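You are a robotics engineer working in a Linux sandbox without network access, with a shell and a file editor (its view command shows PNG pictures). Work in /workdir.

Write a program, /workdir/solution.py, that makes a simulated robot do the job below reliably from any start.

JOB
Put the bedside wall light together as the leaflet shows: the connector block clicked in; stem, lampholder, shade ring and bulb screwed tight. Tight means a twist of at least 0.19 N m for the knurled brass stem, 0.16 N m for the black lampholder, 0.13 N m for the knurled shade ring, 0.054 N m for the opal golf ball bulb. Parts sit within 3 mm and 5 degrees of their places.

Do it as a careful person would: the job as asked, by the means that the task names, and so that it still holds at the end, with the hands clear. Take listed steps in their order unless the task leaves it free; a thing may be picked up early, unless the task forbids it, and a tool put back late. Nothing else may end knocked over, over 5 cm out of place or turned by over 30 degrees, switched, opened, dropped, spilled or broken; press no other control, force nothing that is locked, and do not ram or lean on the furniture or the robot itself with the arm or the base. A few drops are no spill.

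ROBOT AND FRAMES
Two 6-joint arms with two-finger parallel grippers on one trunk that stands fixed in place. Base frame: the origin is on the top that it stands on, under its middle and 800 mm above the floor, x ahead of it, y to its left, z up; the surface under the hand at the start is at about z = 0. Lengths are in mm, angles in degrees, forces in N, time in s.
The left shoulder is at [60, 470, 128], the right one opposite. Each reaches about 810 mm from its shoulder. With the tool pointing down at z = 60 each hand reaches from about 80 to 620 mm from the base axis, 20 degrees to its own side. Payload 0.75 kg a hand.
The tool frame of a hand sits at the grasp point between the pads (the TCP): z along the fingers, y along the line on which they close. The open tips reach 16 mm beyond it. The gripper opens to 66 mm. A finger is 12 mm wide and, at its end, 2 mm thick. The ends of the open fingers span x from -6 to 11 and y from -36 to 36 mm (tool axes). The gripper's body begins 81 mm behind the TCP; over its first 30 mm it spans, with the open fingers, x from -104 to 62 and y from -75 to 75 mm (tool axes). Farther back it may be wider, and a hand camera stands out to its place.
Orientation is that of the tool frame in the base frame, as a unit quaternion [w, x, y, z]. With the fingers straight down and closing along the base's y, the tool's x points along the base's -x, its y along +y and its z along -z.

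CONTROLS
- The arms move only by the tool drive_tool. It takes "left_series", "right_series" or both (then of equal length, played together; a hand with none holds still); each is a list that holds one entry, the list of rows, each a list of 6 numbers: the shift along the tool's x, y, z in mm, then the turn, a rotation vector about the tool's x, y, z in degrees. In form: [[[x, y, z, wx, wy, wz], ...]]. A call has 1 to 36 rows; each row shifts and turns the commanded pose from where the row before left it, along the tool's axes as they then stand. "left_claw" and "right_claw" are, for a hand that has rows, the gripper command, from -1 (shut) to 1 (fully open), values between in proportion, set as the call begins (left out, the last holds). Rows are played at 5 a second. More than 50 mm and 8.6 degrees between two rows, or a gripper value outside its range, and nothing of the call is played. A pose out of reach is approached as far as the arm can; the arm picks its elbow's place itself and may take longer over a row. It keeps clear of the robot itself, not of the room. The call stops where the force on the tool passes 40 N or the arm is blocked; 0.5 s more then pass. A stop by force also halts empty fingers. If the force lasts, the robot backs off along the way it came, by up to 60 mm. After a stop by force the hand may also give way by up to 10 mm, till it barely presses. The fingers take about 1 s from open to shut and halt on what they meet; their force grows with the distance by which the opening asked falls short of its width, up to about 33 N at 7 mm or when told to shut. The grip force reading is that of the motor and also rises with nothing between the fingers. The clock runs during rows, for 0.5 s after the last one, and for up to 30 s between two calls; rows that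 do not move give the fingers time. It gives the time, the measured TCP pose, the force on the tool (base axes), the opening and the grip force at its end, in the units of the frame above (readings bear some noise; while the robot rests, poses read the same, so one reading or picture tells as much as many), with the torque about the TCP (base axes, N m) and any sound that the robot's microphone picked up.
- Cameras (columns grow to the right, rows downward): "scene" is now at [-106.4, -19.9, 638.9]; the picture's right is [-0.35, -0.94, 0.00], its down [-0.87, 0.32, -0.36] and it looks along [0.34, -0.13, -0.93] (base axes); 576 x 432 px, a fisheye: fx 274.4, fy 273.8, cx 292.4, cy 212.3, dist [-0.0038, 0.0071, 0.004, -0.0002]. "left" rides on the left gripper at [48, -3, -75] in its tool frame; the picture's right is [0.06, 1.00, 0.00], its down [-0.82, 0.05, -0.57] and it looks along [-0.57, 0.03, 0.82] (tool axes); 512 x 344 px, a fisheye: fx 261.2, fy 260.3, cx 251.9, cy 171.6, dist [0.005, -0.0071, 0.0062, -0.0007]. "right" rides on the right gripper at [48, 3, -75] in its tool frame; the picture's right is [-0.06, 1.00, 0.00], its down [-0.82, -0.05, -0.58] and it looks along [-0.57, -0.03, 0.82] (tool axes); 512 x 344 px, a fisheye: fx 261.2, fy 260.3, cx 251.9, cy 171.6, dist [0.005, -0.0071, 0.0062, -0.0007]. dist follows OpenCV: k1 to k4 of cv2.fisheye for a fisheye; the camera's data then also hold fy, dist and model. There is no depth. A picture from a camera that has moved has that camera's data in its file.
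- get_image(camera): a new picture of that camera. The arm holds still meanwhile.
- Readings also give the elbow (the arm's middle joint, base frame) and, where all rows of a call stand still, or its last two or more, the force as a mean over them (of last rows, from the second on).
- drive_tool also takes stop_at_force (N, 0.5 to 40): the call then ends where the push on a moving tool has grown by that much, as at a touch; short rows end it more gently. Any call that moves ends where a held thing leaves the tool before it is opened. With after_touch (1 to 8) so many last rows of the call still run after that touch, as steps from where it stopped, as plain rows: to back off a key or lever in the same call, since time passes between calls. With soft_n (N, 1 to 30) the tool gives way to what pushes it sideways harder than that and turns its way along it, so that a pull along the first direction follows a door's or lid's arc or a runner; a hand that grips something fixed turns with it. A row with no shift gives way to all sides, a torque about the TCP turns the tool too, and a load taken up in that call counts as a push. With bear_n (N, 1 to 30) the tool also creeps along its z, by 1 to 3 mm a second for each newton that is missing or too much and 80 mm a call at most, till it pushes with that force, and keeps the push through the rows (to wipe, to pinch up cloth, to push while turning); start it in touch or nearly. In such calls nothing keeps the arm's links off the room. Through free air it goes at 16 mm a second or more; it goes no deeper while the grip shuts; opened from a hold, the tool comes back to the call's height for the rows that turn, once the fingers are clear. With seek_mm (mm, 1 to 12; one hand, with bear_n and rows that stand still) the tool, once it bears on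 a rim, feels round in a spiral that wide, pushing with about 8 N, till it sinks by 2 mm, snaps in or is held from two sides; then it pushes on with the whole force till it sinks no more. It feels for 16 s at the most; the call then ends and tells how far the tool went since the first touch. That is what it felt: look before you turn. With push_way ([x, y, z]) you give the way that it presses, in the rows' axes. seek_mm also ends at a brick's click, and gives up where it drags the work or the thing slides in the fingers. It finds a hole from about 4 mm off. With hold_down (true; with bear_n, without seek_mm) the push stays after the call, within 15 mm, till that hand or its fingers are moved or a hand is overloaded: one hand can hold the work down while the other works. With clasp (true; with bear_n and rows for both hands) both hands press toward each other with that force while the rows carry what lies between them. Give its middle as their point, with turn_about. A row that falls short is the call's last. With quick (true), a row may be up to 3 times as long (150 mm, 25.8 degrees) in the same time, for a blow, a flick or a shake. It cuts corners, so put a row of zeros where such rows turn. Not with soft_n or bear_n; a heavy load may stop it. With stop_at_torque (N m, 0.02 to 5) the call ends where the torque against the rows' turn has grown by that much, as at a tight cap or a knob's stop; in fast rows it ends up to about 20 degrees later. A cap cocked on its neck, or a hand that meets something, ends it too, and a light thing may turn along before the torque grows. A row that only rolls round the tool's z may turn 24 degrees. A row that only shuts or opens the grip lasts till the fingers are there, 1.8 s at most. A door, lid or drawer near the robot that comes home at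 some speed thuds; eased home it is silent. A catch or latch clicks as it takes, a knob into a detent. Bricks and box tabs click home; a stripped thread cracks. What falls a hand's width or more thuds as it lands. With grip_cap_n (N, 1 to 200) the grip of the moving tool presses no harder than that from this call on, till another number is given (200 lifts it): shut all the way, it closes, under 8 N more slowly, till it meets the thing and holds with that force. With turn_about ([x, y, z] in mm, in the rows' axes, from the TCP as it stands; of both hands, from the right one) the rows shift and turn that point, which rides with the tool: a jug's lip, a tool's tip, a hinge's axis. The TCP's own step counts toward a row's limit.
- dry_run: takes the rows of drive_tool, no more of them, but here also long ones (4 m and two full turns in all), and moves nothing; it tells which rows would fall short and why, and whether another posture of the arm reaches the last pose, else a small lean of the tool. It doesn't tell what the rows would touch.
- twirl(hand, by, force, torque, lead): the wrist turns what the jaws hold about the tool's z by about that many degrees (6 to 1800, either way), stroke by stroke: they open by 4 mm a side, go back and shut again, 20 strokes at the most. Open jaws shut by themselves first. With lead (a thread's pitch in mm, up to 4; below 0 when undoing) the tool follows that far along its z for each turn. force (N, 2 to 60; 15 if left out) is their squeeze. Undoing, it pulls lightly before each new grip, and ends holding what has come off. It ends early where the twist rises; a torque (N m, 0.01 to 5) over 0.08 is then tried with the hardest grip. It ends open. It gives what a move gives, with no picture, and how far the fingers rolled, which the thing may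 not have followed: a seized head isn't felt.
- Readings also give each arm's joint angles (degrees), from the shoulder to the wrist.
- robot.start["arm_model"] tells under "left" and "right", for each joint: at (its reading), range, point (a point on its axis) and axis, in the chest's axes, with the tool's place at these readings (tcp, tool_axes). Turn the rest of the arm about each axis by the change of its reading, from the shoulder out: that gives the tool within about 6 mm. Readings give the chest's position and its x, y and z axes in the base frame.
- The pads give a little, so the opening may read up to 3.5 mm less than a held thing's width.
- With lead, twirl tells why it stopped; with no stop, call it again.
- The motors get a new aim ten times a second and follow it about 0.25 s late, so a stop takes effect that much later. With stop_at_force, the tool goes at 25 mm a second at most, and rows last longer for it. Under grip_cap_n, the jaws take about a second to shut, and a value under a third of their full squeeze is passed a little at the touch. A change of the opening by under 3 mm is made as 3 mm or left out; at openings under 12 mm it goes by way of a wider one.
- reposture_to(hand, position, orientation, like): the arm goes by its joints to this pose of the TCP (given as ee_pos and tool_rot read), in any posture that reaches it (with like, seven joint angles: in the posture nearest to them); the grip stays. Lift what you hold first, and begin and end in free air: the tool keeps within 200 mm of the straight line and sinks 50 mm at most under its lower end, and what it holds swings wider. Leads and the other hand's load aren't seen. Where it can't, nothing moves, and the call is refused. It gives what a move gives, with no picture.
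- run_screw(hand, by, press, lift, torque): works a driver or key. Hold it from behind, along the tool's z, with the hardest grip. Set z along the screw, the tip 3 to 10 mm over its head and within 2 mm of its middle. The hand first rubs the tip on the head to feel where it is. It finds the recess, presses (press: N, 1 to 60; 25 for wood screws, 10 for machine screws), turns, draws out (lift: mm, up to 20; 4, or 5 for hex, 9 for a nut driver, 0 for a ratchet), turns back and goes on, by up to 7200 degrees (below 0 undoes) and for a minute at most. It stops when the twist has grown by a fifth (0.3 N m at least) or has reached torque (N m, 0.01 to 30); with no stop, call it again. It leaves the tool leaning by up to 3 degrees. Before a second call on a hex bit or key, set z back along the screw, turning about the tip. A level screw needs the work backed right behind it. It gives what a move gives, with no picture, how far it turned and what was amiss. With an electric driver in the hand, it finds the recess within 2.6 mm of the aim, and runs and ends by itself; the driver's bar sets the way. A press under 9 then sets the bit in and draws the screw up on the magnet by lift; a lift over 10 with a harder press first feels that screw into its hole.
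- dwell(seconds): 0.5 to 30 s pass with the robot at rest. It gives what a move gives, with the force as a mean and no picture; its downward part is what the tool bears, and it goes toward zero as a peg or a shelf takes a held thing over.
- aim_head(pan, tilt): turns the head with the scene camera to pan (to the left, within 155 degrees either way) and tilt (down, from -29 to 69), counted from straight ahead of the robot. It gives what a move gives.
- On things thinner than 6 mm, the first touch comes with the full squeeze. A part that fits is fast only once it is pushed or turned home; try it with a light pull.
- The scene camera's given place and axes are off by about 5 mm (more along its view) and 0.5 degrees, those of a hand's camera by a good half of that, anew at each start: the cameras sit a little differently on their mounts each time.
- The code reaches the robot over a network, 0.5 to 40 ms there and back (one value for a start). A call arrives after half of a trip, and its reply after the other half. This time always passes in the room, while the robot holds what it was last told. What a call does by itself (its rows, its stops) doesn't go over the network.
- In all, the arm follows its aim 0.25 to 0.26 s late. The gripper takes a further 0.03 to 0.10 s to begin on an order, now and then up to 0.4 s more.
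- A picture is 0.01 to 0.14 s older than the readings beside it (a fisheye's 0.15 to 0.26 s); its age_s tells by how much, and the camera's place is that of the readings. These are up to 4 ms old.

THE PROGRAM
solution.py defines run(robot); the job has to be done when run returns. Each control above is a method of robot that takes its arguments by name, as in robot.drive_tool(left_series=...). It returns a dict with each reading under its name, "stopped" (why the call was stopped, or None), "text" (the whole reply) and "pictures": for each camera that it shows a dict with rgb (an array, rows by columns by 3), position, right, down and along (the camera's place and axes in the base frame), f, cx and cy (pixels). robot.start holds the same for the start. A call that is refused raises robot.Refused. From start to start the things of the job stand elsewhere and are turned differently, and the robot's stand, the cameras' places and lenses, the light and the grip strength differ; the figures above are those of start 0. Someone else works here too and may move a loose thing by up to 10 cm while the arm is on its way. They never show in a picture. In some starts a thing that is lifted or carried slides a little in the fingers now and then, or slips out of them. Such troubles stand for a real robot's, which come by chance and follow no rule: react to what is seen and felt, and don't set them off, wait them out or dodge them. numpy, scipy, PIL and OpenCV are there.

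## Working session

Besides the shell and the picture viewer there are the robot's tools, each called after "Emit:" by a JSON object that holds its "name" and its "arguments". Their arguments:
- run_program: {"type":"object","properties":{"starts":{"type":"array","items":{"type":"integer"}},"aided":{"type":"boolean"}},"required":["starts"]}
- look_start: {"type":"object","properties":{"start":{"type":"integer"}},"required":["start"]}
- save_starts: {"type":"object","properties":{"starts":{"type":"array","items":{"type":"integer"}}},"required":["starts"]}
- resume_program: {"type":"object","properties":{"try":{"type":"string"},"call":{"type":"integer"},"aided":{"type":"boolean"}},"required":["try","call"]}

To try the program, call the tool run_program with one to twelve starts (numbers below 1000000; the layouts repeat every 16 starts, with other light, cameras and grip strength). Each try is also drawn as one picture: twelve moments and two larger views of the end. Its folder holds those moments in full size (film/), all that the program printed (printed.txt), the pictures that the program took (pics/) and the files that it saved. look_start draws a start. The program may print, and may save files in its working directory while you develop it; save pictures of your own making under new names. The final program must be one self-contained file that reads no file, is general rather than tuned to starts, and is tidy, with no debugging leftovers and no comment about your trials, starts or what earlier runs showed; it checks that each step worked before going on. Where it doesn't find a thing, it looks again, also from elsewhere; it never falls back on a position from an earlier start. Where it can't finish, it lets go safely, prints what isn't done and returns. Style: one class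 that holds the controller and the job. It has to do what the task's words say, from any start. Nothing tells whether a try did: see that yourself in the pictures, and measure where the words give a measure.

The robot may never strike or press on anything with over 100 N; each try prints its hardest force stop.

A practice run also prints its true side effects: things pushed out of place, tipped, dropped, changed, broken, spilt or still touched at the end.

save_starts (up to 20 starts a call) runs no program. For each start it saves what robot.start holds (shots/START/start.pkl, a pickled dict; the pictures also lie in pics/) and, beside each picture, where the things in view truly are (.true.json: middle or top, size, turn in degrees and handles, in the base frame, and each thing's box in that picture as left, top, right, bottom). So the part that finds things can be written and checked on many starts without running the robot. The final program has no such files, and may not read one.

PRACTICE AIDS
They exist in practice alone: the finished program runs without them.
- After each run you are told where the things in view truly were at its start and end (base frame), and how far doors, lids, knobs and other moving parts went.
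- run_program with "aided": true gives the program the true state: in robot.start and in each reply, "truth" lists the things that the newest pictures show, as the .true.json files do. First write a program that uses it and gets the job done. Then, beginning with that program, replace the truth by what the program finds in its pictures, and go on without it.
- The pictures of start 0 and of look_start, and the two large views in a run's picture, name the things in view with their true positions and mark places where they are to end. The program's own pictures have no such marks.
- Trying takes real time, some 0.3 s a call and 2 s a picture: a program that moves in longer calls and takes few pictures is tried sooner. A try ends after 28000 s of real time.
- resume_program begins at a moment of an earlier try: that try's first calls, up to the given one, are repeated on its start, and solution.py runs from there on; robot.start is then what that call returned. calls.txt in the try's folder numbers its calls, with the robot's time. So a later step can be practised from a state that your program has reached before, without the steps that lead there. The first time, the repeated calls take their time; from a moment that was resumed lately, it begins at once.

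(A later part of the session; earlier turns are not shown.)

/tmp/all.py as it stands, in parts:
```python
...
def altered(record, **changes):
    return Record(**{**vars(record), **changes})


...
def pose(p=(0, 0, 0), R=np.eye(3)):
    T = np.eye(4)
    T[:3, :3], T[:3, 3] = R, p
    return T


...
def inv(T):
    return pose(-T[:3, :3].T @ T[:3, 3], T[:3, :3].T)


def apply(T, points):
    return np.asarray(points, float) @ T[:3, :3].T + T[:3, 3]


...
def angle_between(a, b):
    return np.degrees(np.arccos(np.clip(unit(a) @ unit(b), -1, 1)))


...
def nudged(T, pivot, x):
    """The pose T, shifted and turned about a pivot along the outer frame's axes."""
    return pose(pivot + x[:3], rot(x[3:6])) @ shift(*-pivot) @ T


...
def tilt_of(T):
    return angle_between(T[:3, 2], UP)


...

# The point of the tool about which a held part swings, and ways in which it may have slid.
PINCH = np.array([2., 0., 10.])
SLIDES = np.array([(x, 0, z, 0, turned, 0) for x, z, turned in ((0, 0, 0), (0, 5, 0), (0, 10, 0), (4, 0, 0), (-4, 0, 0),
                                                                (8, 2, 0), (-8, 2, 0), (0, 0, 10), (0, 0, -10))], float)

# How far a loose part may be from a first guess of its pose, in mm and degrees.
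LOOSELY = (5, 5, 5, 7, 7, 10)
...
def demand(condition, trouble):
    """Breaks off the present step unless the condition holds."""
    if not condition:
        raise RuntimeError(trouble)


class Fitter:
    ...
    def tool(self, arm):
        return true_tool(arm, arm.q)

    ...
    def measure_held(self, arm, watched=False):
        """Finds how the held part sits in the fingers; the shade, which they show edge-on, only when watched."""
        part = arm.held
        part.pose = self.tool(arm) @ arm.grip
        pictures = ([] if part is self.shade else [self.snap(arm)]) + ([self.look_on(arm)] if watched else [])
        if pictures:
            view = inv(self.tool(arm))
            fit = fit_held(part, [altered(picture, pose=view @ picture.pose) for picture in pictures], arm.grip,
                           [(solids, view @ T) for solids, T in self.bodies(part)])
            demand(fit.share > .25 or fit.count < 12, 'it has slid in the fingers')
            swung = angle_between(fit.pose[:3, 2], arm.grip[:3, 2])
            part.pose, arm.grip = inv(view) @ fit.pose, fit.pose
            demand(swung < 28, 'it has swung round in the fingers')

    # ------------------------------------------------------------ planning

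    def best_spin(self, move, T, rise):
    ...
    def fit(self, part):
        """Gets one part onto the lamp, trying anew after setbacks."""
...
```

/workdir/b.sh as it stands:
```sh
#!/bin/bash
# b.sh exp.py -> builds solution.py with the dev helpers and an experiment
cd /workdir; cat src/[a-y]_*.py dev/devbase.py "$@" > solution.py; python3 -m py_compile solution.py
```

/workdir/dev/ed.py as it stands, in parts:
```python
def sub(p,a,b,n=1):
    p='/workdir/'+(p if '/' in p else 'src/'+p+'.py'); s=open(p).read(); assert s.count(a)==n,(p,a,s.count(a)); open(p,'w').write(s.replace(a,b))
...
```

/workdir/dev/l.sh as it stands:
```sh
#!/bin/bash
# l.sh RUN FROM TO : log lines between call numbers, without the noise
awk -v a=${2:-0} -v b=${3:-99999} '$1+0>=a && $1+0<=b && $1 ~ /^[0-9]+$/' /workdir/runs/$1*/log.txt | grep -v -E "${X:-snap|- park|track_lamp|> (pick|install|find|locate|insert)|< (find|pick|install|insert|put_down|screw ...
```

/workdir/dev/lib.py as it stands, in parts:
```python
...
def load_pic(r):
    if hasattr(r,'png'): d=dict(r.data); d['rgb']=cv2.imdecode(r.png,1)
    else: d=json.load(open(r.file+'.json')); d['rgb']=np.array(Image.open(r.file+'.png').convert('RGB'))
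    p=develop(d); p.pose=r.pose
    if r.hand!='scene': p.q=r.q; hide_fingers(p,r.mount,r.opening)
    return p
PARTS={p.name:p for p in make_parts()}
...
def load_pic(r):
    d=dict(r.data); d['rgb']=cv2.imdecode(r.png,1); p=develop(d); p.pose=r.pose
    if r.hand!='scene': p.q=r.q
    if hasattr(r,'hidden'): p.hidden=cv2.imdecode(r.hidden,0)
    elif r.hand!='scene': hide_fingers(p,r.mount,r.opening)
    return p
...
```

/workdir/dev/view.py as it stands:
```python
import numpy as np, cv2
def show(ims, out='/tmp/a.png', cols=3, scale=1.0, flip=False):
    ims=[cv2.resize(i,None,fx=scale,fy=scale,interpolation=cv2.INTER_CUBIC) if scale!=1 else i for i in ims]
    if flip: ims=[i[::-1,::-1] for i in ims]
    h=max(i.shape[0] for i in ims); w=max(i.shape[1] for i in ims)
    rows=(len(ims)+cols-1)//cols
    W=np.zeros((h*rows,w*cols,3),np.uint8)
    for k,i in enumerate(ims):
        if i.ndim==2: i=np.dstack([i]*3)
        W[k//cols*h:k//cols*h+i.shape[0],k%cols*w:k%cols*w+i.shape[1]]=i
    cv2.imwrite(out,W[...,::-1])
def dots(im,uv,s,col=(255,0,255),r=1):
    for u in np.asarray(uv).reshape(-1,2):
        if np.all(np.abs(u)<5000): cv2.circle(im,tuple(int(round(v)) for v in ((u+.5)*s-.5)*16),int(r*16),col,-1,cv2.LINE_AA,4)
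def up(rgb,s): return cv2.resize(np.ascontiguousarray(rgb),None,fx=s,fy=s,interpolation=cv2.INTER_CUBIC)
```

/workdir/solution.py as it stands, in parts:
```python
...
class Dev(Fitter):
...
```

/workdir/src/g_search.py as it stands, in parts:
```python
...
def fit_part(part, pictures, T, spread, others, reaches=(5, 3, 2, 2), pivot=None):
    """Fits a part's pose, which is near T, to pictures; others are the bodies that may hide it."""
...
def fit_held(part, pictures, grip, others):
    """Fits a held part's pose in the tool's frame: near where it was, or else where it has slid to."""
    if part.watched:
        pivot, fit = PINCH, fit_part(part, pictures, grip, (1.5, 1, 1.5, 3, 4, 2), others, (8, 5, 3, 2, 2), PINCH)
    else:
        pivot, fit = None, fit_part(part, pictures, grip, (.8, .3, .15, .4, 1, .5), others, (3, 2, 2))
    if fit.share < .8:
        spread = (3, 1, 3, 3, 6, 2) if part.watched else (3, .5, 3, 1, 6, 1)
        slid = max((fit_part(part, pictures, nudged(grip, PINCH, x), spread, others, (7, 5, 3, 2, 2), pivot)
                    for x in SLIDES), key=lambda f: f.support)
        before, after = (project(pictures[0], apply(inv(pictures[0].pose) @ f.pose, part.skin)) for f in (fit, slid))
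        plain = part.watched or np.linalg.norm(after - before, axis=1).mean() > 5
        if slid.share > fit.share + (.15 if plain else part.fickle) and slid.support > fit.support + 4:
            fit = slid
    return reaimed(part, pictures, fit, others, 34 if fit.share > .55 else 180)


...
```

```bash
cd /workdir && cat dev/ed.py && python3 - <<'E'
exec(open('/workdir/dev/ed.py').read())
sub('e_room','''# The point of the tool about which a held part swings, and ways in which it may have slid.
''','''# The point of the tool about which a held part swings, and ways in which it may have slid: a little, or far.
''')
sub('e_room','''(0, 0, 10), (0, 0, -10))], float)
''','''(0, 0, 10), (0, 0, -10))], float)
FAR_SLIDES = np.array([(0, 0, z, 0, 0, 0) for z in (15, 20)], float)
''')
sub('g_search','''    if fit.share < .8:
        spread = (3, 1, 3, 3, 6, 2) if part.watched else (3, .5, 3, 1, 6, 1)
        slid = max((fit_part(part, pictures, nudged(grip, PINCH, x), spread, others, (7, 5, 3, 2, 2), pivot)
                    for x in SLIDES), key=lambda f: f.support)
''','''    spread = (3, 1, 3, 3, 6, 2) if part.watched else (3, .5, 3, 1, 6, 1)
    for slides, enough in ((SLIDES, .8), (FAR_SLIDES, .45)):
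        if fit.share >= enough:
            break
        slid = max((fit_part(part, pictures, nudged(grip, PINCH, x), spread, others, (7, 5, 3, 2, 2), pivot)
                    for x in slides), key=lambda f: f.support)
''')
sub('n_look','''            swung = angle_between(fit.pose[:3, 2], arm.grip[:3, 2])
            part.pose, arm.grip = inv(view) @ fit.pose, fit.pose
            demand(swung < 28, 'it has swung round in the fingers')
''','''            swung = angle_between(fit.pose[:3, 2], arm.grip[:3, 2])
            slid = np.linalg.norm(apply(fit.pose @ inv(arm.grip), PINCH) - PINCH)
            part.pose, arm.grip = inv(view) @ fit.pose, fit.pose
            demand(swung < 28, 'it has swung round in the fingers')
            demand(slid < 13, 'it has slid too far in the fingers')
''')
E
sed -n '/^def fit_held/,/^def /p' src/g_search.py
cat > dev/heldcmp.py <<'E'
exec(open('/workdir/dev/lib.py').read())
C=pickle.load(open('/tmp/held.pkl','rb')); half=int(sys.argv[1]); n=0
for run,final,chain in C[half::2]:
    part=PARTS[chain[0].held]
    for i,r in enumerate(chain):
        p=load_pic(r); tool=r.poses[part.name]@inv(r.grip); view=inv(tool); q=altered(p,pose=view@p.pose)
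        others=[(PARTS[k].solids,view@T) for k,T in r.poses.items() if T is not None and k!=part.name]
        b=fit_held(part,[q],r.grip,others); n+=1
        err=lambda f:(apply(tool@f.pose,part.middle)-r.true).round(1)
        slid=np.linalg.norm(apply(b.pose @ inv(r.grip), PINCH) - PINCH)
        if slid>7 or np.linalg.norm(err(b))>5 or b.share<.3: print(run,r.n,i,part.name,'%.2f'%b.share,err(b),'slid %.1f'%slid,'tilt',round(tilt_of(tool@b.pose)),r.ttilt,flush=True)
print(n)
E
(python3 dev/heldcmp.py 0 > /tmp/h0.txt 2>&1 & python3 dev/heldcmp.py 1 > /tmp/h1.txt 2>&1; wait); cat /tmp/h0.txt /tmp/h1.txt
```

```text
def sub(p,a,b,n=1):
    p='/workdir/'+(p if '/' in p else 'src/'+p+'.py'); s=open(p).read(); assert s.count(a)==n,(p,a,s.count(a)); open(p,'w').write(s.replace(a,b))
def between(p,a,b,new):
    p='/workdir/'+(p if '/' in p else 'src/'+p+'.py'); s=open(p).read(); i=s.index(a); j=s.index(b,i+1) if b else len(s); open(p,'w').write(s[:i]+new+s[j:])
def fit_held(part, pictures, grip, others):
    """Fits a held part's pose in the tool's frame: near where it was, or else where it has slid to."""
    if part.watched:
        pivot, fit = PINCH, fit_part(part, pictures, grip, (1.5, 1, 1.5, 3, 4, 2), others, (8, 5, 3, 2, 2), PINCH)
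    else:
        pivot, fit = None, fit_part(part, pictures, grip, (.8, .3, .15, .4, 1, .5), others, (3, 2, 2))
    spread = (3, 1, 3, 3, 6, 2) if part.watched else (3, .5, 3, 1, 6, 1)
    for slides, enough in ((SLIDES, .8), (FAR_SLIDES, .45)):
        if fit.share >= enough:
            break
        slid = max((fit_part(part, pictures, nudged(grip, PINCH, x), spread, others, (7, 5, 3, 2, 2), pivot)
                    for x in slides), key=lambda f: f.support)
        before, after = (project(pictures[0], apply(inv(pictures[0].pose) @ f.pose, part.skin)) for f in (fit, slid))
        plain = part.watched or np.linalg.norm(after - before, axis=1).mean() > 5
        if slid.share > fit.share + (.15 if plain else part.fickle) and slid.support > fit.support + 4:
            fit = slid
    return reaimed(part, pictures, fit, others, 34 if fit.share > .55 else 180)


def search(picture, part, known, others, grounds, near=None):
028_start25 321 3 lampholder 0.80 [-0.9 -0.6  5.1] slid 2.5 tilt 8 1.0
028_start30 269 1 lampholder 0.88 [-3.2  6.1  1.8] slid 1.2 tilt 6 6.0
028_start38 283 1 lampholder 0.97 [-0.8 -0.7 -3. ] slid 7.3 tilt 6 2.0
029_start17 166 2 stem 0.29 [0.7 0.2 2.4] slid 0.4 tilt 0 1.0
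029_start21 120 1 stem 0.58 [ 7.   1.9 -2.7] slid 7.9 tilt 7 1.0
030_start32 125 1 stem 0.44 [ 6.8  4.8 -2. ] slid 7.7 tilt 5 1.0
030_start43 278 1 lampholder 0.80 [ 1.1 -0.1 -7.4] slid 6.5 tilt 6 4.0
031_start34 119 0 stem 0.83 [-10.8  -1.9   1.2] slid 3.7 tilt 100 90.0
031_start34 122 1 stem 0.74 [-2.2 -2.6  8.8] slid 0.1 tilt 1 10.0
031_start36 299 0 lampholder 0.84 [-1.6  1.   2.2] slid 20.5 tilt 13 1.0
031_start37 162 0 stem 0.63 [-0.7  2.2  3.3] slid 13.8 tilt 1 0.0
039_start112 392 1 lampholder 0.59 [ 0.1  0.4 -0. ] slid 8.7 tilt 5 4.0
039_start113 268 0 lampholder 0.97 [-0.8  4.5 -1.8] slid 8.4 tilt 108 102.0
039_start113 271 1 lampholder 0.69 [ 0.4  2.3 -4.7] slid 4.8 tilt 6 13.0
530
028_start26 272 1 lampholder 0.97 [-0.1  0.2 -3.4] slid 8.6 tilt 8 1.0
028_start35 321 1 lampholder 0.75 [-0.2  2.  -4.6] slid 8.7 tilt 17 0.0
037_start96 121 1 stem 0.25 [-2.6 -3.9 -1.1] slid 0.4 tilt 0 2.0
038_start99 196 0 stem 0.48 [-2.2  2.9 -5.1] slid 7.3 tilt 87 90.0
039_start110 259 1 lampholder 0.82 [ 0.3  1.6 -5.9] slid 7.4 tilt 8 1.0
039_start114 155 0 stem 0.68 [-0.3 -0.  -2.2] slid 26.0 tilt 2 0.0
039_start114 158 1 stem 0.43 [-1.  -1.6 -6.6] slid 19.2 tilt 19 24.0
532
```

```bash
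cd /workdir && sed -i 's/tool=r.poses\[part.name\]@inv(r.grip)/tool=r.pose@inv(r.mount)/' dev/heldcmp.py && (python3 dev/heldcmp.py 0 > /tmp/h0.txt 2>&1 & python3 dev/heldcmp.py 1 > /tmp/h1.txt 2>&1; wait); cat /tmp/h0.txt /tmp/h1.txt
```

```text
028_start25 321 3 lampholder 0.60 [-0.4 -3.2  4.5] slid 3.0 tilt 4 1.0
028_start30 269 1 lampholder 0.88 [-3.2  6.1  1.8] slid 1.2 tilt 6 6.0
028_start38 283 1 lampholder 0.97 [-0.9 -0.6 -3. ] slid 7.6 tilt 6 2.0
030_start43 278 1 lampholder 0.81 [ 1.1 -0.1 -7.4] slid 6.5 tilt 6 4.0
031_start34 119 0 stem 0.83 [-10.8  -1.9   1.2] slid 3.7 tilt 100 90.0
031_start34 122 1 stem 0.73 [-2.3 -2.5  8.7] slid 0.2 tilt 1 10.0
031_start36 299 0 lampholder 0.91 [-1.4  0.5  3.6] slid 18.1 tilt 5 1.0
031_start37 162 0 stem 0.64 [-0.7  2.1  3.3] slid 13.6 tilt 1 0.0
039_start112 392 1 lampholder 0.59 [ 0.1  0.5 -0.1] slid 8.6 tilt 5 4.0
039_start113 268 0 lampholder 0.97 [-0.8  4.5 -1.8] slid 8.4 tilt 108 102.0
039_start113 271 1 lampholder 0.86 [ 1.6  2.3 -7.3] slid 7.2 tilt 1 13.0
530
028_start25 285 1 lampholder 0.92 [-0.2 -0.7 -2.8] slid 8.8 tilt 7 2.0
028_start26 272 1 lampholder 0.97 [-0.1  0.2 -3.4] slid 8.6 tilt 8 1.0
028_start35 321 1 lampholder 0.75 [-0.2  2.  -4.6] slid 8.7 tilt 17 0.0
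029_start18 274 1 cup 0.57 [-0.6 -0.3  0.6] slid 7.5 tilt 3 1.0
038_start99 196 0 stem 0.23 [-0.9 -0.1  0. ] slid 0.4 tilt 89 90.0
039_start114 155 0 stem 0.70 [-0.3  0.  -2.2] slid 25.8 tilt 2 0.0
039_start114 158 1 stem 0.33 [-1.  -1.4 -9.5] slid 21.4 tilt 15 24.0
532
```

```bash
cd /workdir && python3 dev/ck.py 039_start114 137 && cat > /tmp/x.py <<'E'
Dev.upto = 3
E
./b.sh /tmp/ck.py /tmp/x.py && tail -5 solution.py | cut -c1-100; cat dev/ck.py
```

```text
    except Exception: d.say(traceback.format_exc()); print(traceback.format_exc()[-600:])
    d.say('cpu', time.process_time() - d.t0); d.save()
def main(d): d.work()
CHECKPOINT=b'eJzNfQlcTd/69zlplrFUNKiQMqRZhlqLojlNKtLcqdNp1DlNaKJUhJDIGGWWWQitrZIhJLOESkJFyUz0ns5aJ0X
Dev.upto = 3
"""ck.py RUN CALL -> writes /tmp/ck.py with the checkpoint"""
import sys,pickle,zlib,base64
D=pickle.load(open(__import__('glob').glob(f'/workdir/runs/{sys.argv[1]}*/log.pkl')[0],'rb'))
if len(sys.argv)<3: print({k:v['tag'] for k,v in D['marks'].items()})
else: open('/tmp/ck.py','w').write('CHECKPOINT=%r\n'%base64.b64encode(zlib.compress(pickle.dumps(D['marks'][int(sys.argv[2])]))))
```

Emit:
{"name": "resume_program", "arguments": {"try": "039_start114", "call": 137, "aided": true}}

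```text
start 114: the program ran to its end; ended at 705 s after 245 calls; force stops 0; side effects: none; picture: runs/040_start114/film.png
truly, at the start (base frame, mm): brass wall light cover middle [295.0, 150.0, 25.0], turned -90.0 degrees; brass lampholder cup middle [398.0, 4.0, 20.0], turned -92.0 degrees; enamel dish shade middle [355.0, -255.0, 25.0], turned -90.0 degrees; lever connector block middle [211.0, -12.0, 19.0], turned 98.0 degrees; knurled brass stem middle [219.0, 193.0, 25.0], turned -166.0 degrees; black lampholder middle [425.0, 195.0, 31.0], turned 27.0 degrees; knurled shade ring middle [238.0, -213.0, 19.0], turned -166.0 degrees; opal golf ball bulb middle [411.0, -391.0, 30.0], turned 53.0 degrees; oak wall light pattress middle [310.0, -60.0, 40.0], turned -90.0 degrees; wall kit board middle [310.0, -60.0, 14.0], turned -90.0 degrees; arbor press ram middle [525.0, -380.0, 190.0], slid to -0.0 (shut 0.0, open 40.0); drill driver chuck middle [387.0, 360.0, 208.0], turned to -0.0 degrees (shut 0.0, open 360.0); bedside wall light leaflet middle [585.0, -57.0, 133.0], turned -88.0 degrees; arbor press lever middle [575.0, -428.0, 308.0], turned to -0.0 degrees (shut 0.0, open 100.0); drill driver trigger middle [482.0, 360.0, 160.0], slid to -0.0 (shut 0.0, open 8.0); dowel joint block middle [525.0, -380.0, 50.0], turned -90.0 degrees
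truly, at the end (base frame, mm): brass wall light cover middle [308.0, -64.0, 43.0], turned 90.0 degrees; brass lampholder cup middle [398.0, 3.0, 20.0], turned -92.0 degrees; enamel dish shade middle [355.0, -256.0, 25.0], turned -90.0 degrees; knurled brass stem middle [308.0, -63.0, 83.0], turned 17.0 degrees; black lampholder middle [423.0, 198.0, 31.0], turned 71.0 degrees; knurled shade ring middle [238.0, -214.0, 19.0], turned -166.0 degrees; opal golf ball bulb middle [411.0, -392.0, 30.0], turned 54.0 degrees; drill driver chuck middle [387.0, 360.0, 208.0], turned to -0.0 degrees (shut 0.0, open 360.0); oak wall light pattress middle [308.0, -63.0, 40.0], turned -90.0 degrees; wall kit board middle [309.0, -62.0, 14.0], turned -90.0 degrees
truly, parts that move: arbor press ram slides from 0 (shut) to 40 (open) mm: -0 at the start, -0 to -0 on the way, -0 at the end; drill driver chuck turns from 0 (shut) to 360 (open) degrees: -0 at the start, -0 to -0 on the way, -0 at the end; arbor press lever turns from 0 (shut) to 100 (open) degrees: -0 at the start, -0 to -0 on the way, -0 at the end; drill driver trigger slides from 0 (shut) to 8 (open) mm: -0 at the start, -0 to -0 on the way, -0 at the end; drill driver direction switch slides from 0 (shut) to 8 (open) mm: 0 at the start, 0 to 0 on the way, 0 at the end; drill driver battery release button slides from 0 (shut) to 4 (open) mm: -0 at the start, -0 to -0 on the way, -0 at the end; glue gun switch turns from -8 (shut) to 8 (open) degrees: -8 at the start, -8 to -8 on the way, -8 at the end; glue gun trigger slides from 0 (shut) to 12 (open) mm: -0 at the start, -0 to -0 on the way, -0 at the end
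connector block: fitted
brass cover: fitted
stem: it slipped out of the fingers
stem: it does not go in
stem: fitted
Stopped: dev stop.
Not done: cup, lampholder, shade, shade ring, bulb.
```

```bash
cd /workdir && W=230 dev/l.sh 040_start114 0 400
```

```text
 137 279 > learn_arms
 137 279 < learn_arms 
 137 279 > fit connector block
 137 279 > fit brass cover
 137 279 > fit stem
 137 279 == MARK find stem
 141 287 < locate True stem: mine [-108.8 93.6 39.6] t0.0 ERR [0.2 -1.4 -0.4] t0 y-123 
 141 287 - choose_move move(stem right tilt 0 w 24 final True <[-108.8 93.6 12.1] t0.0 h75> -> <[0.0 0.0 56.0] t0.0 h60>) 
 146 298 - confirm (<[-109.4 93.0 12.1] t0.5 h75>,0.6) [r [-108.8 93.5 89.3] t0 r1 o66.0 F[-3.2 -11.4 -1.0] tw-0.04] stem: mine [-109.2 93.3 39.6] t0.5 ERR [-0.2 -1.7 -0.4] t0 y-123 
 152 303 - confirm (<[-109.5 92.7 12.2] t0.4 h75>,0.5) [r [-109.6 94.3 69.6] t0 r1 o66.0 F[2.3 8.5 -1.5] tw-0.04] stem: mine [-109.4 92.8 39.7] t0.4 ERR [-0.4 -2.2 -0.3] t0 y-123 
 156 311 - shut [r [-109.0 92.2 45.7] t0 r1 o23.8 F[0.5 2.0 7.7] tw-0.03] 
 157 311 !! stopped in row 8 (right hand): the held thing left the tool; the commanded pose is now the measured one | None
 157 314 XX pick it slipped out of the fingers
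 157 314 > recover move(stem right tilt 0 w 24 final True <[-108.8 93.6 12.1] t0.0 h75> -> <[0.0 0.0 56.0] t0.0 h60>)
 161 321 < recover 
 161 321 == MARK find stem
 165 328 < locate True stem: mine [-108.2 92.0 39.3] t0.0 ERR [-1.2 -1.0 -0.7] t0 y-116 
 165 328 - choose_move move(stem right tilt 0 w 24 final True <[-108.2 92.0 11.8] t0.0 h77> -> <[0.0 0.0 56.0] t0.0 h60>) 
 167 334 - confirm (<[-108.1 91.6 11.8] t0.6 h77>,0.2) [r [-108.6 92.2 91.7] t0 r-1 o66.0 F[1.5 2.6 3.5] tw-0.02] stem: mine [-108.0 91.9 39.3] t0.6 ERR [-1.0 -1.1 -0.7] t0 y-116 
 172 338 - confirm (<[-108.0 90.7 11.9] t0.3 h77>,1.0) [r [-108.4 91.9 68.9] t1 r-1 o66.0 F[2.6 7.0 -2.0] tw-0.00] stem: mine [-108.0 90.8 39.4] t0.3 ERR [-1.0 -2.2 -0.6] t0 y-116 
 180 350 - shut [r [-106.9 90.2 44.6] t0 r-1 o23.8 F[2.4 7.4 0.1] tw-0.00] 
 182 352 - measure_held fit(0.52 of 44 x[0.0 0.1 -0.0 0.0 0.9 0.0]) stem: mine [-106.4 90.6 66.3] t1.5 ERR [-1.4 -1.4 2.3] t0 y-115 grip <[0.3 0.0 32.8] t178.8 h180> 
 185 362 - measure_held fit(0.45 of 43 x[1.1 0.3 0.0 0.0 -0.5 -0.0]) stem: mine [0.7 0.4 108.3] t0.6 ERR [0.7 0.4 4.3] t1 y33 grip <[1.2 0.4 32.8] t179.2 h180> 
 185 362 - carry [r [-0.0 0.2 113.6] t1 r-165 foot [0.4 0.4 80.8] t0.6 o23.6 F[1.4 3.1 2.4] tw0.02] 
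 187 364 - hover [r [-0.6 -0.8 103.7] t1 r-165 foot [0.2 -0.6 70.8] t0.1 o23.6 F[-1.3 -1.6 0.5] tw-0.05] 
 188 366 - lower <[0.3 0.5 65.9] t0.4 h-135> [r [-0.6 0.1 98.8] t0 r-165 foot [0.3 0.5 65.9] t0.4 o23.6 F[2.3 1.4 9.8] tw-0.02] 
 189 368 - lower <[0.3 0.7 65.8] t0.5 h-135> [r [-0.6 0.2 98.6] t0 r-165 foot [0.3 0.7 65.8] t0.5 o23.6 F[1.8 1.1 12.7] tw0.06] 
 191 369 - measure_held fit(0.43 of 44 x[0.4 -0.2 0.0 0.1 0.5 -0.0]) stem: mine [0.4 -0.4 98.6] t0.5 ERR [0.4 -0.4 4.6] t0 y34 grip <[1.8 0.1 32.8] t178.8 h180> 
 191 369 - hover [r [-0.5 -1.1 103.9] t1 r-165 foot [0.5 -0.2 71.1] t0.5 o23.6 F[0.2 0.2 -4.8] tw-0.03] 
 192 372 - lower <[1.2 0.8 66.9] t0.8 h-135> [r [0.1 -0.2 99.8] t0 r-165 foot [1.2 0.8 66.9] t0.8 o23.6 F[1.2 1.3 2.9] tw-0.04] 
 194 373 - measure_held fit(0.39 of 43 x[-0.2 0.2 0.0 -0.1 -0.9 0.0]) stem: mine [1.5 0.9 102.9] t0.5 ERR [0.5 -0.1 3.9] t1 y34 grip <[1.2 0.3 32.8] t179.7 h180> 
 195 375 - hover [r [0.5 -0.7 103.4] t0 r-165 foot [1.5 -0.4 70.6] t0.2 o23.6 F[6.2 10.4 0.3] tw0.00] 
 196 377 - lower <[0.6 -0.1 65.7] t0.3 h-135> [r [-0.4 -0.7 98.5] t0 r-165 foot [0.6 -0.1 65.7] t0.3 o23.6 F[-0.5 1.2 9.2] tw0.08] 
 197 379 - lower <[0.8 0.1 65.6] t0.5 h-135> [r [-0.3 -0.5 98.4] t0 r-165 foot [0.8 0.1 65.6] t0.5 o23.6 F[0.6 1.6 15.2] tw0.00] 
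 199 380 - measure_held fit(0.47 of 42 x[0.3 0.1 0.0 0.1 -0.1 -0.0]) stem: mine [0.8 1.2 100.6] t0.1 ERR [0.8 0.2 4.6] t0 y34 grip <[1.4 0.4 32.8] t179.7 h180> 
 200 382 - hover [r [-1.8 0.2 103.8] t0 r-164 foot [-0.4 0.8 70.9] t0.2 o23.6 F[7.5 8.9 0.4] tw0.03] 
 201 384 - lower <[0.1 0.9 66.0] t0.4 h-135> [r [-1.3 0.1 98.8] t0 r-165 foot [0.1 0.9 66.0] t0.4 o23.6 F[2.6 -0.7 4.7] tw0.03] 
 202 386 - lower <[0.3 1.0 65.8] t0.5 h-135> [r [-1.2 0.1 98.6] t0 r-165 foot [0.3 1.0 65.8] t0.5 o23.6 F[4.3 1.4 14.7] tw0.01] 
 204 387 - measure_held fit(0.54 of 43 x[0.5 -0.3 0.0 -0.1 -0.4 -0.0]) stem: mine [0.2 0.0 99.3] t0.6 ERR [1.2 2.0 4.3] t1 y34 grip <[1.8 0.1 32.9] t179.7 h180> 
 209 393 - hover [r [-1.6 -2.3 104.3] t0 r-165 foot [-0.1 -0.9 71.4] t0.2 o23.6 F[-2.1 -3.1 -0.7] tw-0.02] 
 210 395 - lower <[1.0 1.0 65.6] t0.5 h-135> [r [-0.6 -0.5 98.4] t1 r-165 foot [1.0 1.0 65.6] t0.5 o23.6 F[4.4 9.1 11.8] tw-0.03] 
 211 397 - lower <[1.1 1.2 65.6] t0.8 h-135> [r [-0.5 -0.4 98.4] t1 r-165 foot [1.1 1.2 65.6] t0.8 o23.6 F[4.8 8.1 15.8] tw-0.00] 
 213 398 - measure_held fit(0.59 of 41 x[0.1 -0.2 0.0 -0.0 -0.5 -0.0]) stem: mine [-0.1 0.2 98.7] t0.9 ERR [0.9 2.2 3.7] t1 y34 grip <[1.6 -0.0 32.9] t179.3 h180> 
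 214 400 - hover [r [-1.6 -0.6 103.2] t0 r-164 foot [-0.2 0.6 70.3] t0.4 o23.6 F[7.1 9.6 1.1] tw-0.05] 
 215 402 - lower <[1.0 1.8 65.8] t0.3 h-134> [r [-0.5 0.2 98.6] t1 r-165 foot [1.0 1.8 65.8] t0.3 o23.6 F[-1.6 -1.8 6.1] tw0.02] 
 216 404 - lower <[1.2 2.1 65.6] t0.6 h-134> [r [-0.5 0.4 98.4] t1 r-165 foot [1.2 2.1 65.6] t0.6 o23.6 F[3.0 2.6 16.3] tw-0.01] 
 218 405 - measure_held fit(0.51 of 41 x[0.4 -0.1 0.0 -0.0 0.1 -0.0]) stem: mine [-0.0 0.8 97.1] t0.0 ERR [1.0 1.8 4.1] t2 y34 grip <[2.0 -0.1 32.9] t179.4 h180> 
 223 410 - hover [r [-1.7 -3.0 104.5] t1 r-164 foot [0.1 -1.3 71.7] t0.2 o23.6 F[-4.3 -8.2 2.1] tw-0.01] 
 224 412 - lower <[0.4 1.2 65.8] t0.6 h-135> [r [-1.4 -0.8 98.6] t1 r-164 foot [0.4 1.2 65.8] t0.6 o23.6 F[1.9 -1.7 7.5] tw0.04] 
 225 414 - lower <[0.8 1.3 65.7] t0.6 h-135> [r [-1.1 -0.7 98.5] t1 r-164 foot [0.8 1.3 65.7] t0.6 o23.6 F[3.5 1.7 13.5] tw0.04] 
 227 416 - measure_held fit(0.56 of 41 x[0.4 0.1 0.0 0.0 -1.1 0.0]) stem: mine [1.2 1.7 94.3] t1.8 ERR [1.2 1.7 4.3] t0 y34 grip <[1.9 -0.1 32.9] t178.3 h180> 
 232 422 - hover [r [0.5 -2.0 104.5] t2 r-164 foot [2.5 0.1 71.7] t0.1 o23.6 F[-6.5 -3.4 0.4] tw-0.02] 
 233 424 - lower <[2.0 1.8 66.1] t0.7 h-135> [r [-0.3 -0.5 98.9] t2 r-164 foot [2.0 1.8 66.1] t0.7 o23.6 F[-2.7 1.9 2.2] tw0.00] 
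 234 426 - lower <[2.1 2.1 65.6] t0.8 h-135> [r [-0.1 -0.3 98.3] t3 r-164 foot [2.1 2.1 65.6] t0.8 o23.6 F[-2.9 0.2 8.0] tw-0.01] 
 236 428 - measure_held fit(0.58 of 41 x[-0.2 0.0 -0.0 0.0 -0.7 0.0]) stem: mine [0.2 0.3 98.3] t0.8 ERR [1.2 2.3 3.3] t1 y34 grip <[1.3 -0.1 32.9] t177.5 h180> 
 239 432 - hover [r [-2.3 0.2 102.9] t3 r-164 foot [-0.3 2.0 70.1] t0.1 o23.6 F[0.5 0.3 -4.3] tw-0.04] 
 240 433 - lower <[0.5 2.4 65.9] t0.6 h-135> [r [-1.7 0.3 98.6] t3 r-164 foot [0.5 2.4 65.9] t0.6 o23.6 F[-0.7 -2.7 5.3] tw0.03] 
 241 435 - lower <[0.5 2.5 65.8] t0.5 h-135> [r [-1.7 0.4 98.5] t3 r-164 foot [0.5 2.5 65.8] t0.5 o23.6 F[1.5 -1.8 11.6] tw-0.04] 
 243 437 - measure_held fit(0.58 of 41 x[0.4 0.1 0.0 0.0 -0.7 0.0]) stem: mine [-0.8 -0.4 101.5] t0.3 ERR [0.2 1.6 4.5] t1 y35 grip <[1.4 0.0 32.9] t176.8 h180> 
 248 442 - hover [r [-3.7 -2.9 104.1] t3 r-163 foot [-1.3 -0.6 71.4] t0.2 o23.6 F[-0.5 -1.0 7.3] tw0.00] 
 249 444 - lower <[-0.0 0.4 66.5] t0.7 h-135> [r [-2.7 -2.1 99.2] t4 r-164 foot [-0.0 0.4 66.5] t0.7 o23.8 F[2.3 2.6 9.7] tw-0.00] 
 250 446 - lower <[1.2 1.7 65.5] t1.2 h-135> [r [-1.6 -1.0 98.2] t4 r-164 foot [1.2 1.7 65.5] t1.2 o23.6 F[3.6 2.4 13.2] tw0.01] 
 252 448 - measure_held fit(0.66 of 41 x[0.3 -0.1 0.0 0.2 -0.4 0.0]) stem: mine [0.7 -0.5 98.3] t0.7 ERR [1.7 2.5 4.3] t2 y35 grip <[1.5 -0.2 32.9] t176.4 h180> 
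 257 453 - hover [r [-2.0 -3.4 103.4] t4 r-164 foot [0.5 -0.9 70.7] t0.1 o23.6 F[-3.7 3.1 4.5] tw0.02] 
 258 455 - lower <[1.3 0.7 66.0] t0.6 h-135> [r [-1.4 -2.0 98.7] t4 r-164 foot [1.3 0.7 66.0] t0.6 o23.6 F[-0.7 10.1 6.9] tw0.03] 
 259 457 - lower <[1.4 1.2 65.5] t0.6 h-135> [r [-1.3 -1.6 98.1] t4 r-164 foot [1.4 1.2 65.5] t0.6 o23.6 F[-2.6 4.6 11.2] tw0.01] 
 261 458 - measure_held fit(0.57 of 41 x[0.2 -0.0 0.0 0.1 -0.3 0.0]) stem: mine [1.0 1.1 96.3] t1.1 ERR [1.0 2.1 3.3] t1 y35 grip <[1.6 -0.2 32.9] t176.1 h180> 
 266 464 - hover [r [-0.6 -1.4 102.6] t4 r-164 foot [2.1 1.2 69.9] t0.0 o23.6 F[-0.2 4.4 8.5] tw0.02] 
 267 466 - lower <[2.5 2.0 65.4] t0.6 h-135> [r [-0.6 -0.8 98.1] t4 r-164 foot [2.5 2.0 65.4] t0.6 o23.6 F[-0.1 2.1 10.9] tw-0.03] 
 268 468 - lower <[2.6 2.1 65.3] t0.7 h-135> [r [-0.5 -0.7 98.0] t5 r-164 foot [2.6 2.1 65.3] t0.7 o23.6 F[-1.9 0.4 10.6] tw0.04] 
 270 470 - measure_held fit(0.63 of 41 x[-0.2 0.1 0.0 0.4 -0.9 0.0]) stem: mine [-0.6 -1.2 99.3] t0.9 ERR [1.4 1.8 3.3] t1 y34 grip <[0.9 -0.3 32.9] t175.2 h180> 
 275 475 - hover [r [-4.8 -1.5 103.7] t5 r-163 foot [-2.1 0.9 71.1] t0.0 o23.6 F[-3.3 -7.5 -1.7] tw0.03] 
 276 477 - lower <[-1.2 1.8 66.1] t0.4 h-135> [r [-4.1 -0.8 98.7] t5 r-163 foot [-1.2 1.8 66.1] t0.4 o23.6 F[4.7 1.4 8.0] tw-0.02] 
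 277 479 - lower <[-1.0 1.8 65.9] t0.5 h-135> [r [-3.8 -0.8 98.5] t5 r-163 foot [-1.0 1.8 65.9] t0.5 o23.6 F[3.3 -1.1 8.1] tw0.05] 
 279 480 - measure_held fit(0.62 of 41 x[0.7 0.2 0.0 0.1 0.3 0.0]) stem: mine [-0.6 0.7 97.0] t0.2 ERR [0.4 1.7 4.0] t2 y35 grip <[1.8 -0.2 32.9] t175.4 h180> 
 284 486 - hover [r [-5.9 -5.7 102.4] t4 r-164 foot [-2.7 -3.0 69.7] t0.3 o23.6 F[-5.7 -2.3 -3.3] tw0.03] 
 285 487 - lower <[-2.1 -2.1 67.7] t0.1 h-135> [r [-5.4 -4.9 100.4] t5 r-163 foot [-2.1 -2.1 67.7] t0.1 o23.6 F[-2.1 2.1 2.9] tw0.01] 
 285 487 XX insert it does not go in [r [-5.4 -4.9 100.4] t5 r-163 foot [-2.1 -2.1 67.7] t0.1 o23.6 F[-2.1 2.1 2.9] tw0.01]
 285 487 > recover move(stem right tilt 0 w 24 final True <[-108.2 92.0 11.8] t0.0 h77> -> <[0.0 0.0 56.0] t0.0 h60>)
 286 490 > put_down right <[-108.4 90.3 13.0] t4.6 h77>
 289 498 - measure_held fit(0.71 of 52 x[-1.0 -0.7 1.9 -0.2 0.3 0.0]) stem: mine [-107.0 89.4 72.5] t6.0 ERR [-0.0 -0.6 1.5] t7 y-113 grip <[4.9 -0.8 34.4] t174.1 h180> 
 289 498 - carry [r [-107.0 91.6 79.6] t0 r-1 foot [-107.2 86.5 45.1] t6.0 o23.6 F[-2.7 -11.0 -1.8] tw0.01] 
 292 504 - hover [r [-109.6 89.1 54.9] t10 r-1 foot [-108.4 90.3 20.1] t4.7 o23.6 F[2.8 11.1 -2.3] tw-0.01] 
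 293 506 - lower <[-108.3 92.4 15.5] t5.2 h77> [r [-109.5 90.9 50.2] t11 r-2 foot [-108.3 92.4 15.5] t5.2 o23.6 F[-0.1 1.0 1.4] tw0.03] 
 297 512 < recover 
 297 512 == MARK find stem
 301 520 < locate True stem: mine [-107.9 93.6 39.4] t0.0 ERR [0.1 1.6 -0.6] t0 y-113 
 301 520 - choose_move move(stem right tilt 0 w 24 final True <[-107.9 93.6 11.9] t0.0 h75> -> <[0.0 0.0 56.0] t0.0 h60>) 
 303 525 - confirm (<[-107.7 92.6 11.9] t0.3 h75>,0.9) [r [-109.6 94.6 91.4] t0 r1 o65.6 F[0.8 2.4 3.5] tw-0.02] stem: mine [-107.7 92.7 39.4] t0.3 ERR [0.3 0.7 -0.6] t0 y-113 
 306 528 - confirm (<[-107.5 91.5 11.9] t0.1 h75>,1.2) [r [-107.3 92.2 69.1] t0 r1 o65.6 F[0.4 3.0 4.2] tw0.05] stem: mine [-107.6 91.5 39.4] t0.1 ERR [0.4 -0.5 -0.6] t0 y-113 
 310 536 - shut [r [-108.5 90.2 42.0] t0 r1 o23.8 F[3.9 11.1 0.3] tw0.00] 
 312 538 - measure_held fit(0.59 of 42 x[-0.6 0.0 -0.0 -0.1 -0.3 -0.0]) stem: mine [-108.1 91.8 65.5] t0.0 ERR [-0.1 0.8 -0.5] t0 y-113 grip <[-2.2 0.0 30.0] t179.7 h180> 
 315 547 - measure_held fit(0.56 of 43 x[0.0 0.1 -0.0 -0.1 0.2 -0.0]) stem: mine [0.3 -0.4 109.0] t0.4 ERR [0.3 1.6 -0.0] t0 y37 grip <[-2.1 0.2 30.0] t179.9 h180> 
 315 547 - carry [r [1.6 1.1 111.5] t0 r-165 foot [0.4 -0.3 81.5] t0.4 o23.8 F[0.9 2.6 2.0] tw-0.05] 
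 320 553 - hover [r [1.3 2.1 100.1] t0 r-165 foot [0.1 0.5 70.1] t0.3 o23.8 F[4.5 6.1 -1.6] tw-0.04] 
 321 554 - lower <[-0.4 0.6 62.2] t0.1 h-134> [r [1.0 2.1 92.2] t0 r-165 foot [-0.4 0.6 62.2] t0.1 o23.8 F[0.6 2.3 2.7] tw0.03] 
 322 557 - shut [r [0.9 2.2 91.7] t0 r-166 foot [-0.5 0.8 61.7] t0.3 o24.2 F[2.6 4.8 9.7] tw0.06] 
 322 557 > screw right stem
 326 560 fit stem <[-0.4 0.6 62.2] t0.1 h-134> -> <[-0.1 1.1 63.3] t1.3 h-134> 0.59 of 102
 329 566 - shut [r [-0.8 0.7 98.0] t0 r-165 o24.0 F[1.4 2.6 0.0] tw0.02] 
 329 566 - regrip [r [-0.8 0.7 98.0] t0 r-165 o24.0 F[1.4 2.6 0.0] tw0.02] stem: mine [0.0 0.0 90.2] t0.0 ERR [0.0 0.0 0.2] t0 y37 
 331 572 - stroke False [r [-1.0 0.7 95.7] t0 r164 o24.0 F[2.7 4.6 9.1] tw0.04] 
 335 578 fit stem <[0.0 0.0 61.4] t0.0 h0> -> <[-0.0 1.1 61.7] t1.4 h-0> 0.54 of 100
 338 584 - shut [r [-0.8 0.1 96.0] t0 r-165 o24.2 F[-4.3 -5.1 -0.1] tw0.02] 
 338 584 - regrip [r [-0.8 0.1 96.0] t0 r-165 o24.2 F[-4.3 -5.1 -0.1] tw0.02] stem: mine [0.0 0.0 89.1] t0.0 ERR [-1.0 0.0 1.1] t0 y69 
 340 592 - stroke False [r [-0.5 0.2 94.8] t1 r164 o24.2 F[-2.3 -1.3 1.5] tw0.08] 
 344 599 fit stem <[0.0 0.0 60.2] t0.0 h0> -> <[0.0 1.1 60.5] t1.3 h-0> 0.62 of 99
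 346 604 - shut [r [-0.6 0.5 94.6] t0 r-165 o24.1 F[2.5 4.2 1.2] tw0.01] 
 346 604 - regrip [r [-0.6 0.5 94.6] t0 r-165 o24.1 F[2.5 4.2 1.2] tw0.01] stem: mine [0.0 0.0 87.8] t0.0 ERR [0.0 0.0 0.8] t0 y99 
 348 614 - stroke False [r [-0.5 0.5 93.1] t0 r164 o24.1 F[-1.0 -1.2 -0.3] tw0.07] 
 352 621 fit stem <[0.0 0.0 59.0] t0.0 h0> -> <[-0.1 1.1 58.7] t1.2 h-0> 0.55 of 100
 353 624 - shut [r [-0.8 0.5 92.9] t0 r-165 o24.1 F[-1.2 -1.8 0.5] tw0.02] 
 353 624 - regrip [r [-0.8 0.5 92.9] t0 r-165 o24.1 F[-1.2 -1.8 0.5] tw0.02] stem: mine [0.0 0.0 86.3] t0.0 ERR [0.0 0.0 1.3] t0 y130 
 355 638 - stroke False [r [-0.3 0.7 91.5] t0 r79 o24.1 F[1.0 0.8 6.4] tw0.02] 
 359 644 fit stem <[0.0 0.0 57.8] t0.0 h0> -> <[0.2 1.1 57.5] t1.2 h-0> 0.55 of 99
 360 648 - shut [r [-0.7 0.5 90.7] t0 r-165 o24.2 F[2.3 2.7 5.5] tw0.03] 
 360 648 - regrip [r [-0.7 0.5 90.7] t0 r-165 o24.2 F[2.3 2.7 5.5] tw0.03] stem: mine [0.0 0.0 85.2] t0.0 ERR [0.0 0.0 1.2] t0 y-115 
 362 648 !! stopped in row 34 (right hand): the torque grew by the amount asked; the commanded pose is now the measured one | None
 362 661 - stroke True [r [-0.2 0.6 89.8] t0 r59 o24.2 F[-1.4 -1.1 -3.2] tw-0.13] 
 366 667 fit stem <[0.0 0.0 56.7] t0.0 h0> -> <[-0.2 1.2 56.2] t1.3 h-0> 0.56 of 99
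 371 674 - shut [r [-0.5 0.8 90.6] t0 r-165 o24.2 F[1.2 1.9 6.6] tw0.01] 
 371 674 - regrip [r [-0.5 0.8 90.6] t0 r-165 o24.2 F[1.2 1.9 6.6] tw0.01] stem: mine [0.0 0.0 84.0] t0.0 ERR [0.0 0.0 1.0] t0 y21 
 372 676 - shut [r [-0.5 0.8 90.6] t0 r-165 o23.8 F[-1.3 -0.8 5.5] tw0.01] 
 373 676 !! stopped in row 27 (right hand): the torque grew by the amount asked; the commanded pose is now the measured one | None
 373 686 roll to -137.2 at -147.2 tw -0.14
 373 686 - tighten True [r [-0.7 0.6 90.2] t0 r-147 o23.6 F[-1.5 -2.0 -2.3] tw-0.14] 
 377 692 == MARK inspect stem
 377 692 > inspect stem
 381 701 fit stem <[0.0 0.0 56.0] t0.0 h0> -> <[1.0 0.4 56.3] t2.0 h0> 0.61 of 208
 381 701 fit stem <[0.0 0.0 59.8] t0.0 h0> -> <[-0.0 0.5 56.7] t0.8 h-0> 0.60 of 210
 381 701 fit stem <[0.0 0.0 63.7] t0.0 h0> -> <[0.0 0.5 56.7] t0.9 h-0> 0.59 of 210
 381 701 fit stem <[0.0 0.0 67.5] t0.0 h0> -> <[0.4 1.3 63.9] t2.9 h0> 0.35 of 209
 381 701 < inspect True stem: mine [0.2 0.8 83.8] t2.0 ERR [0.2 0.8 0.8] t0 y17 
 381 701 > fit cup
 381 701 == MARK stop
 381 701 XX fit dev stop
 382 705 cpu 16.448761218999998
```

```bash
cd /workdir && ./b.sh && tail -2 solution.py && awk 'length>120' src/*.py | wc -l
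```

```text
    d.say('cpu', time.process_time() - d.t0); d.save()
def main(d): d.work()
0
```

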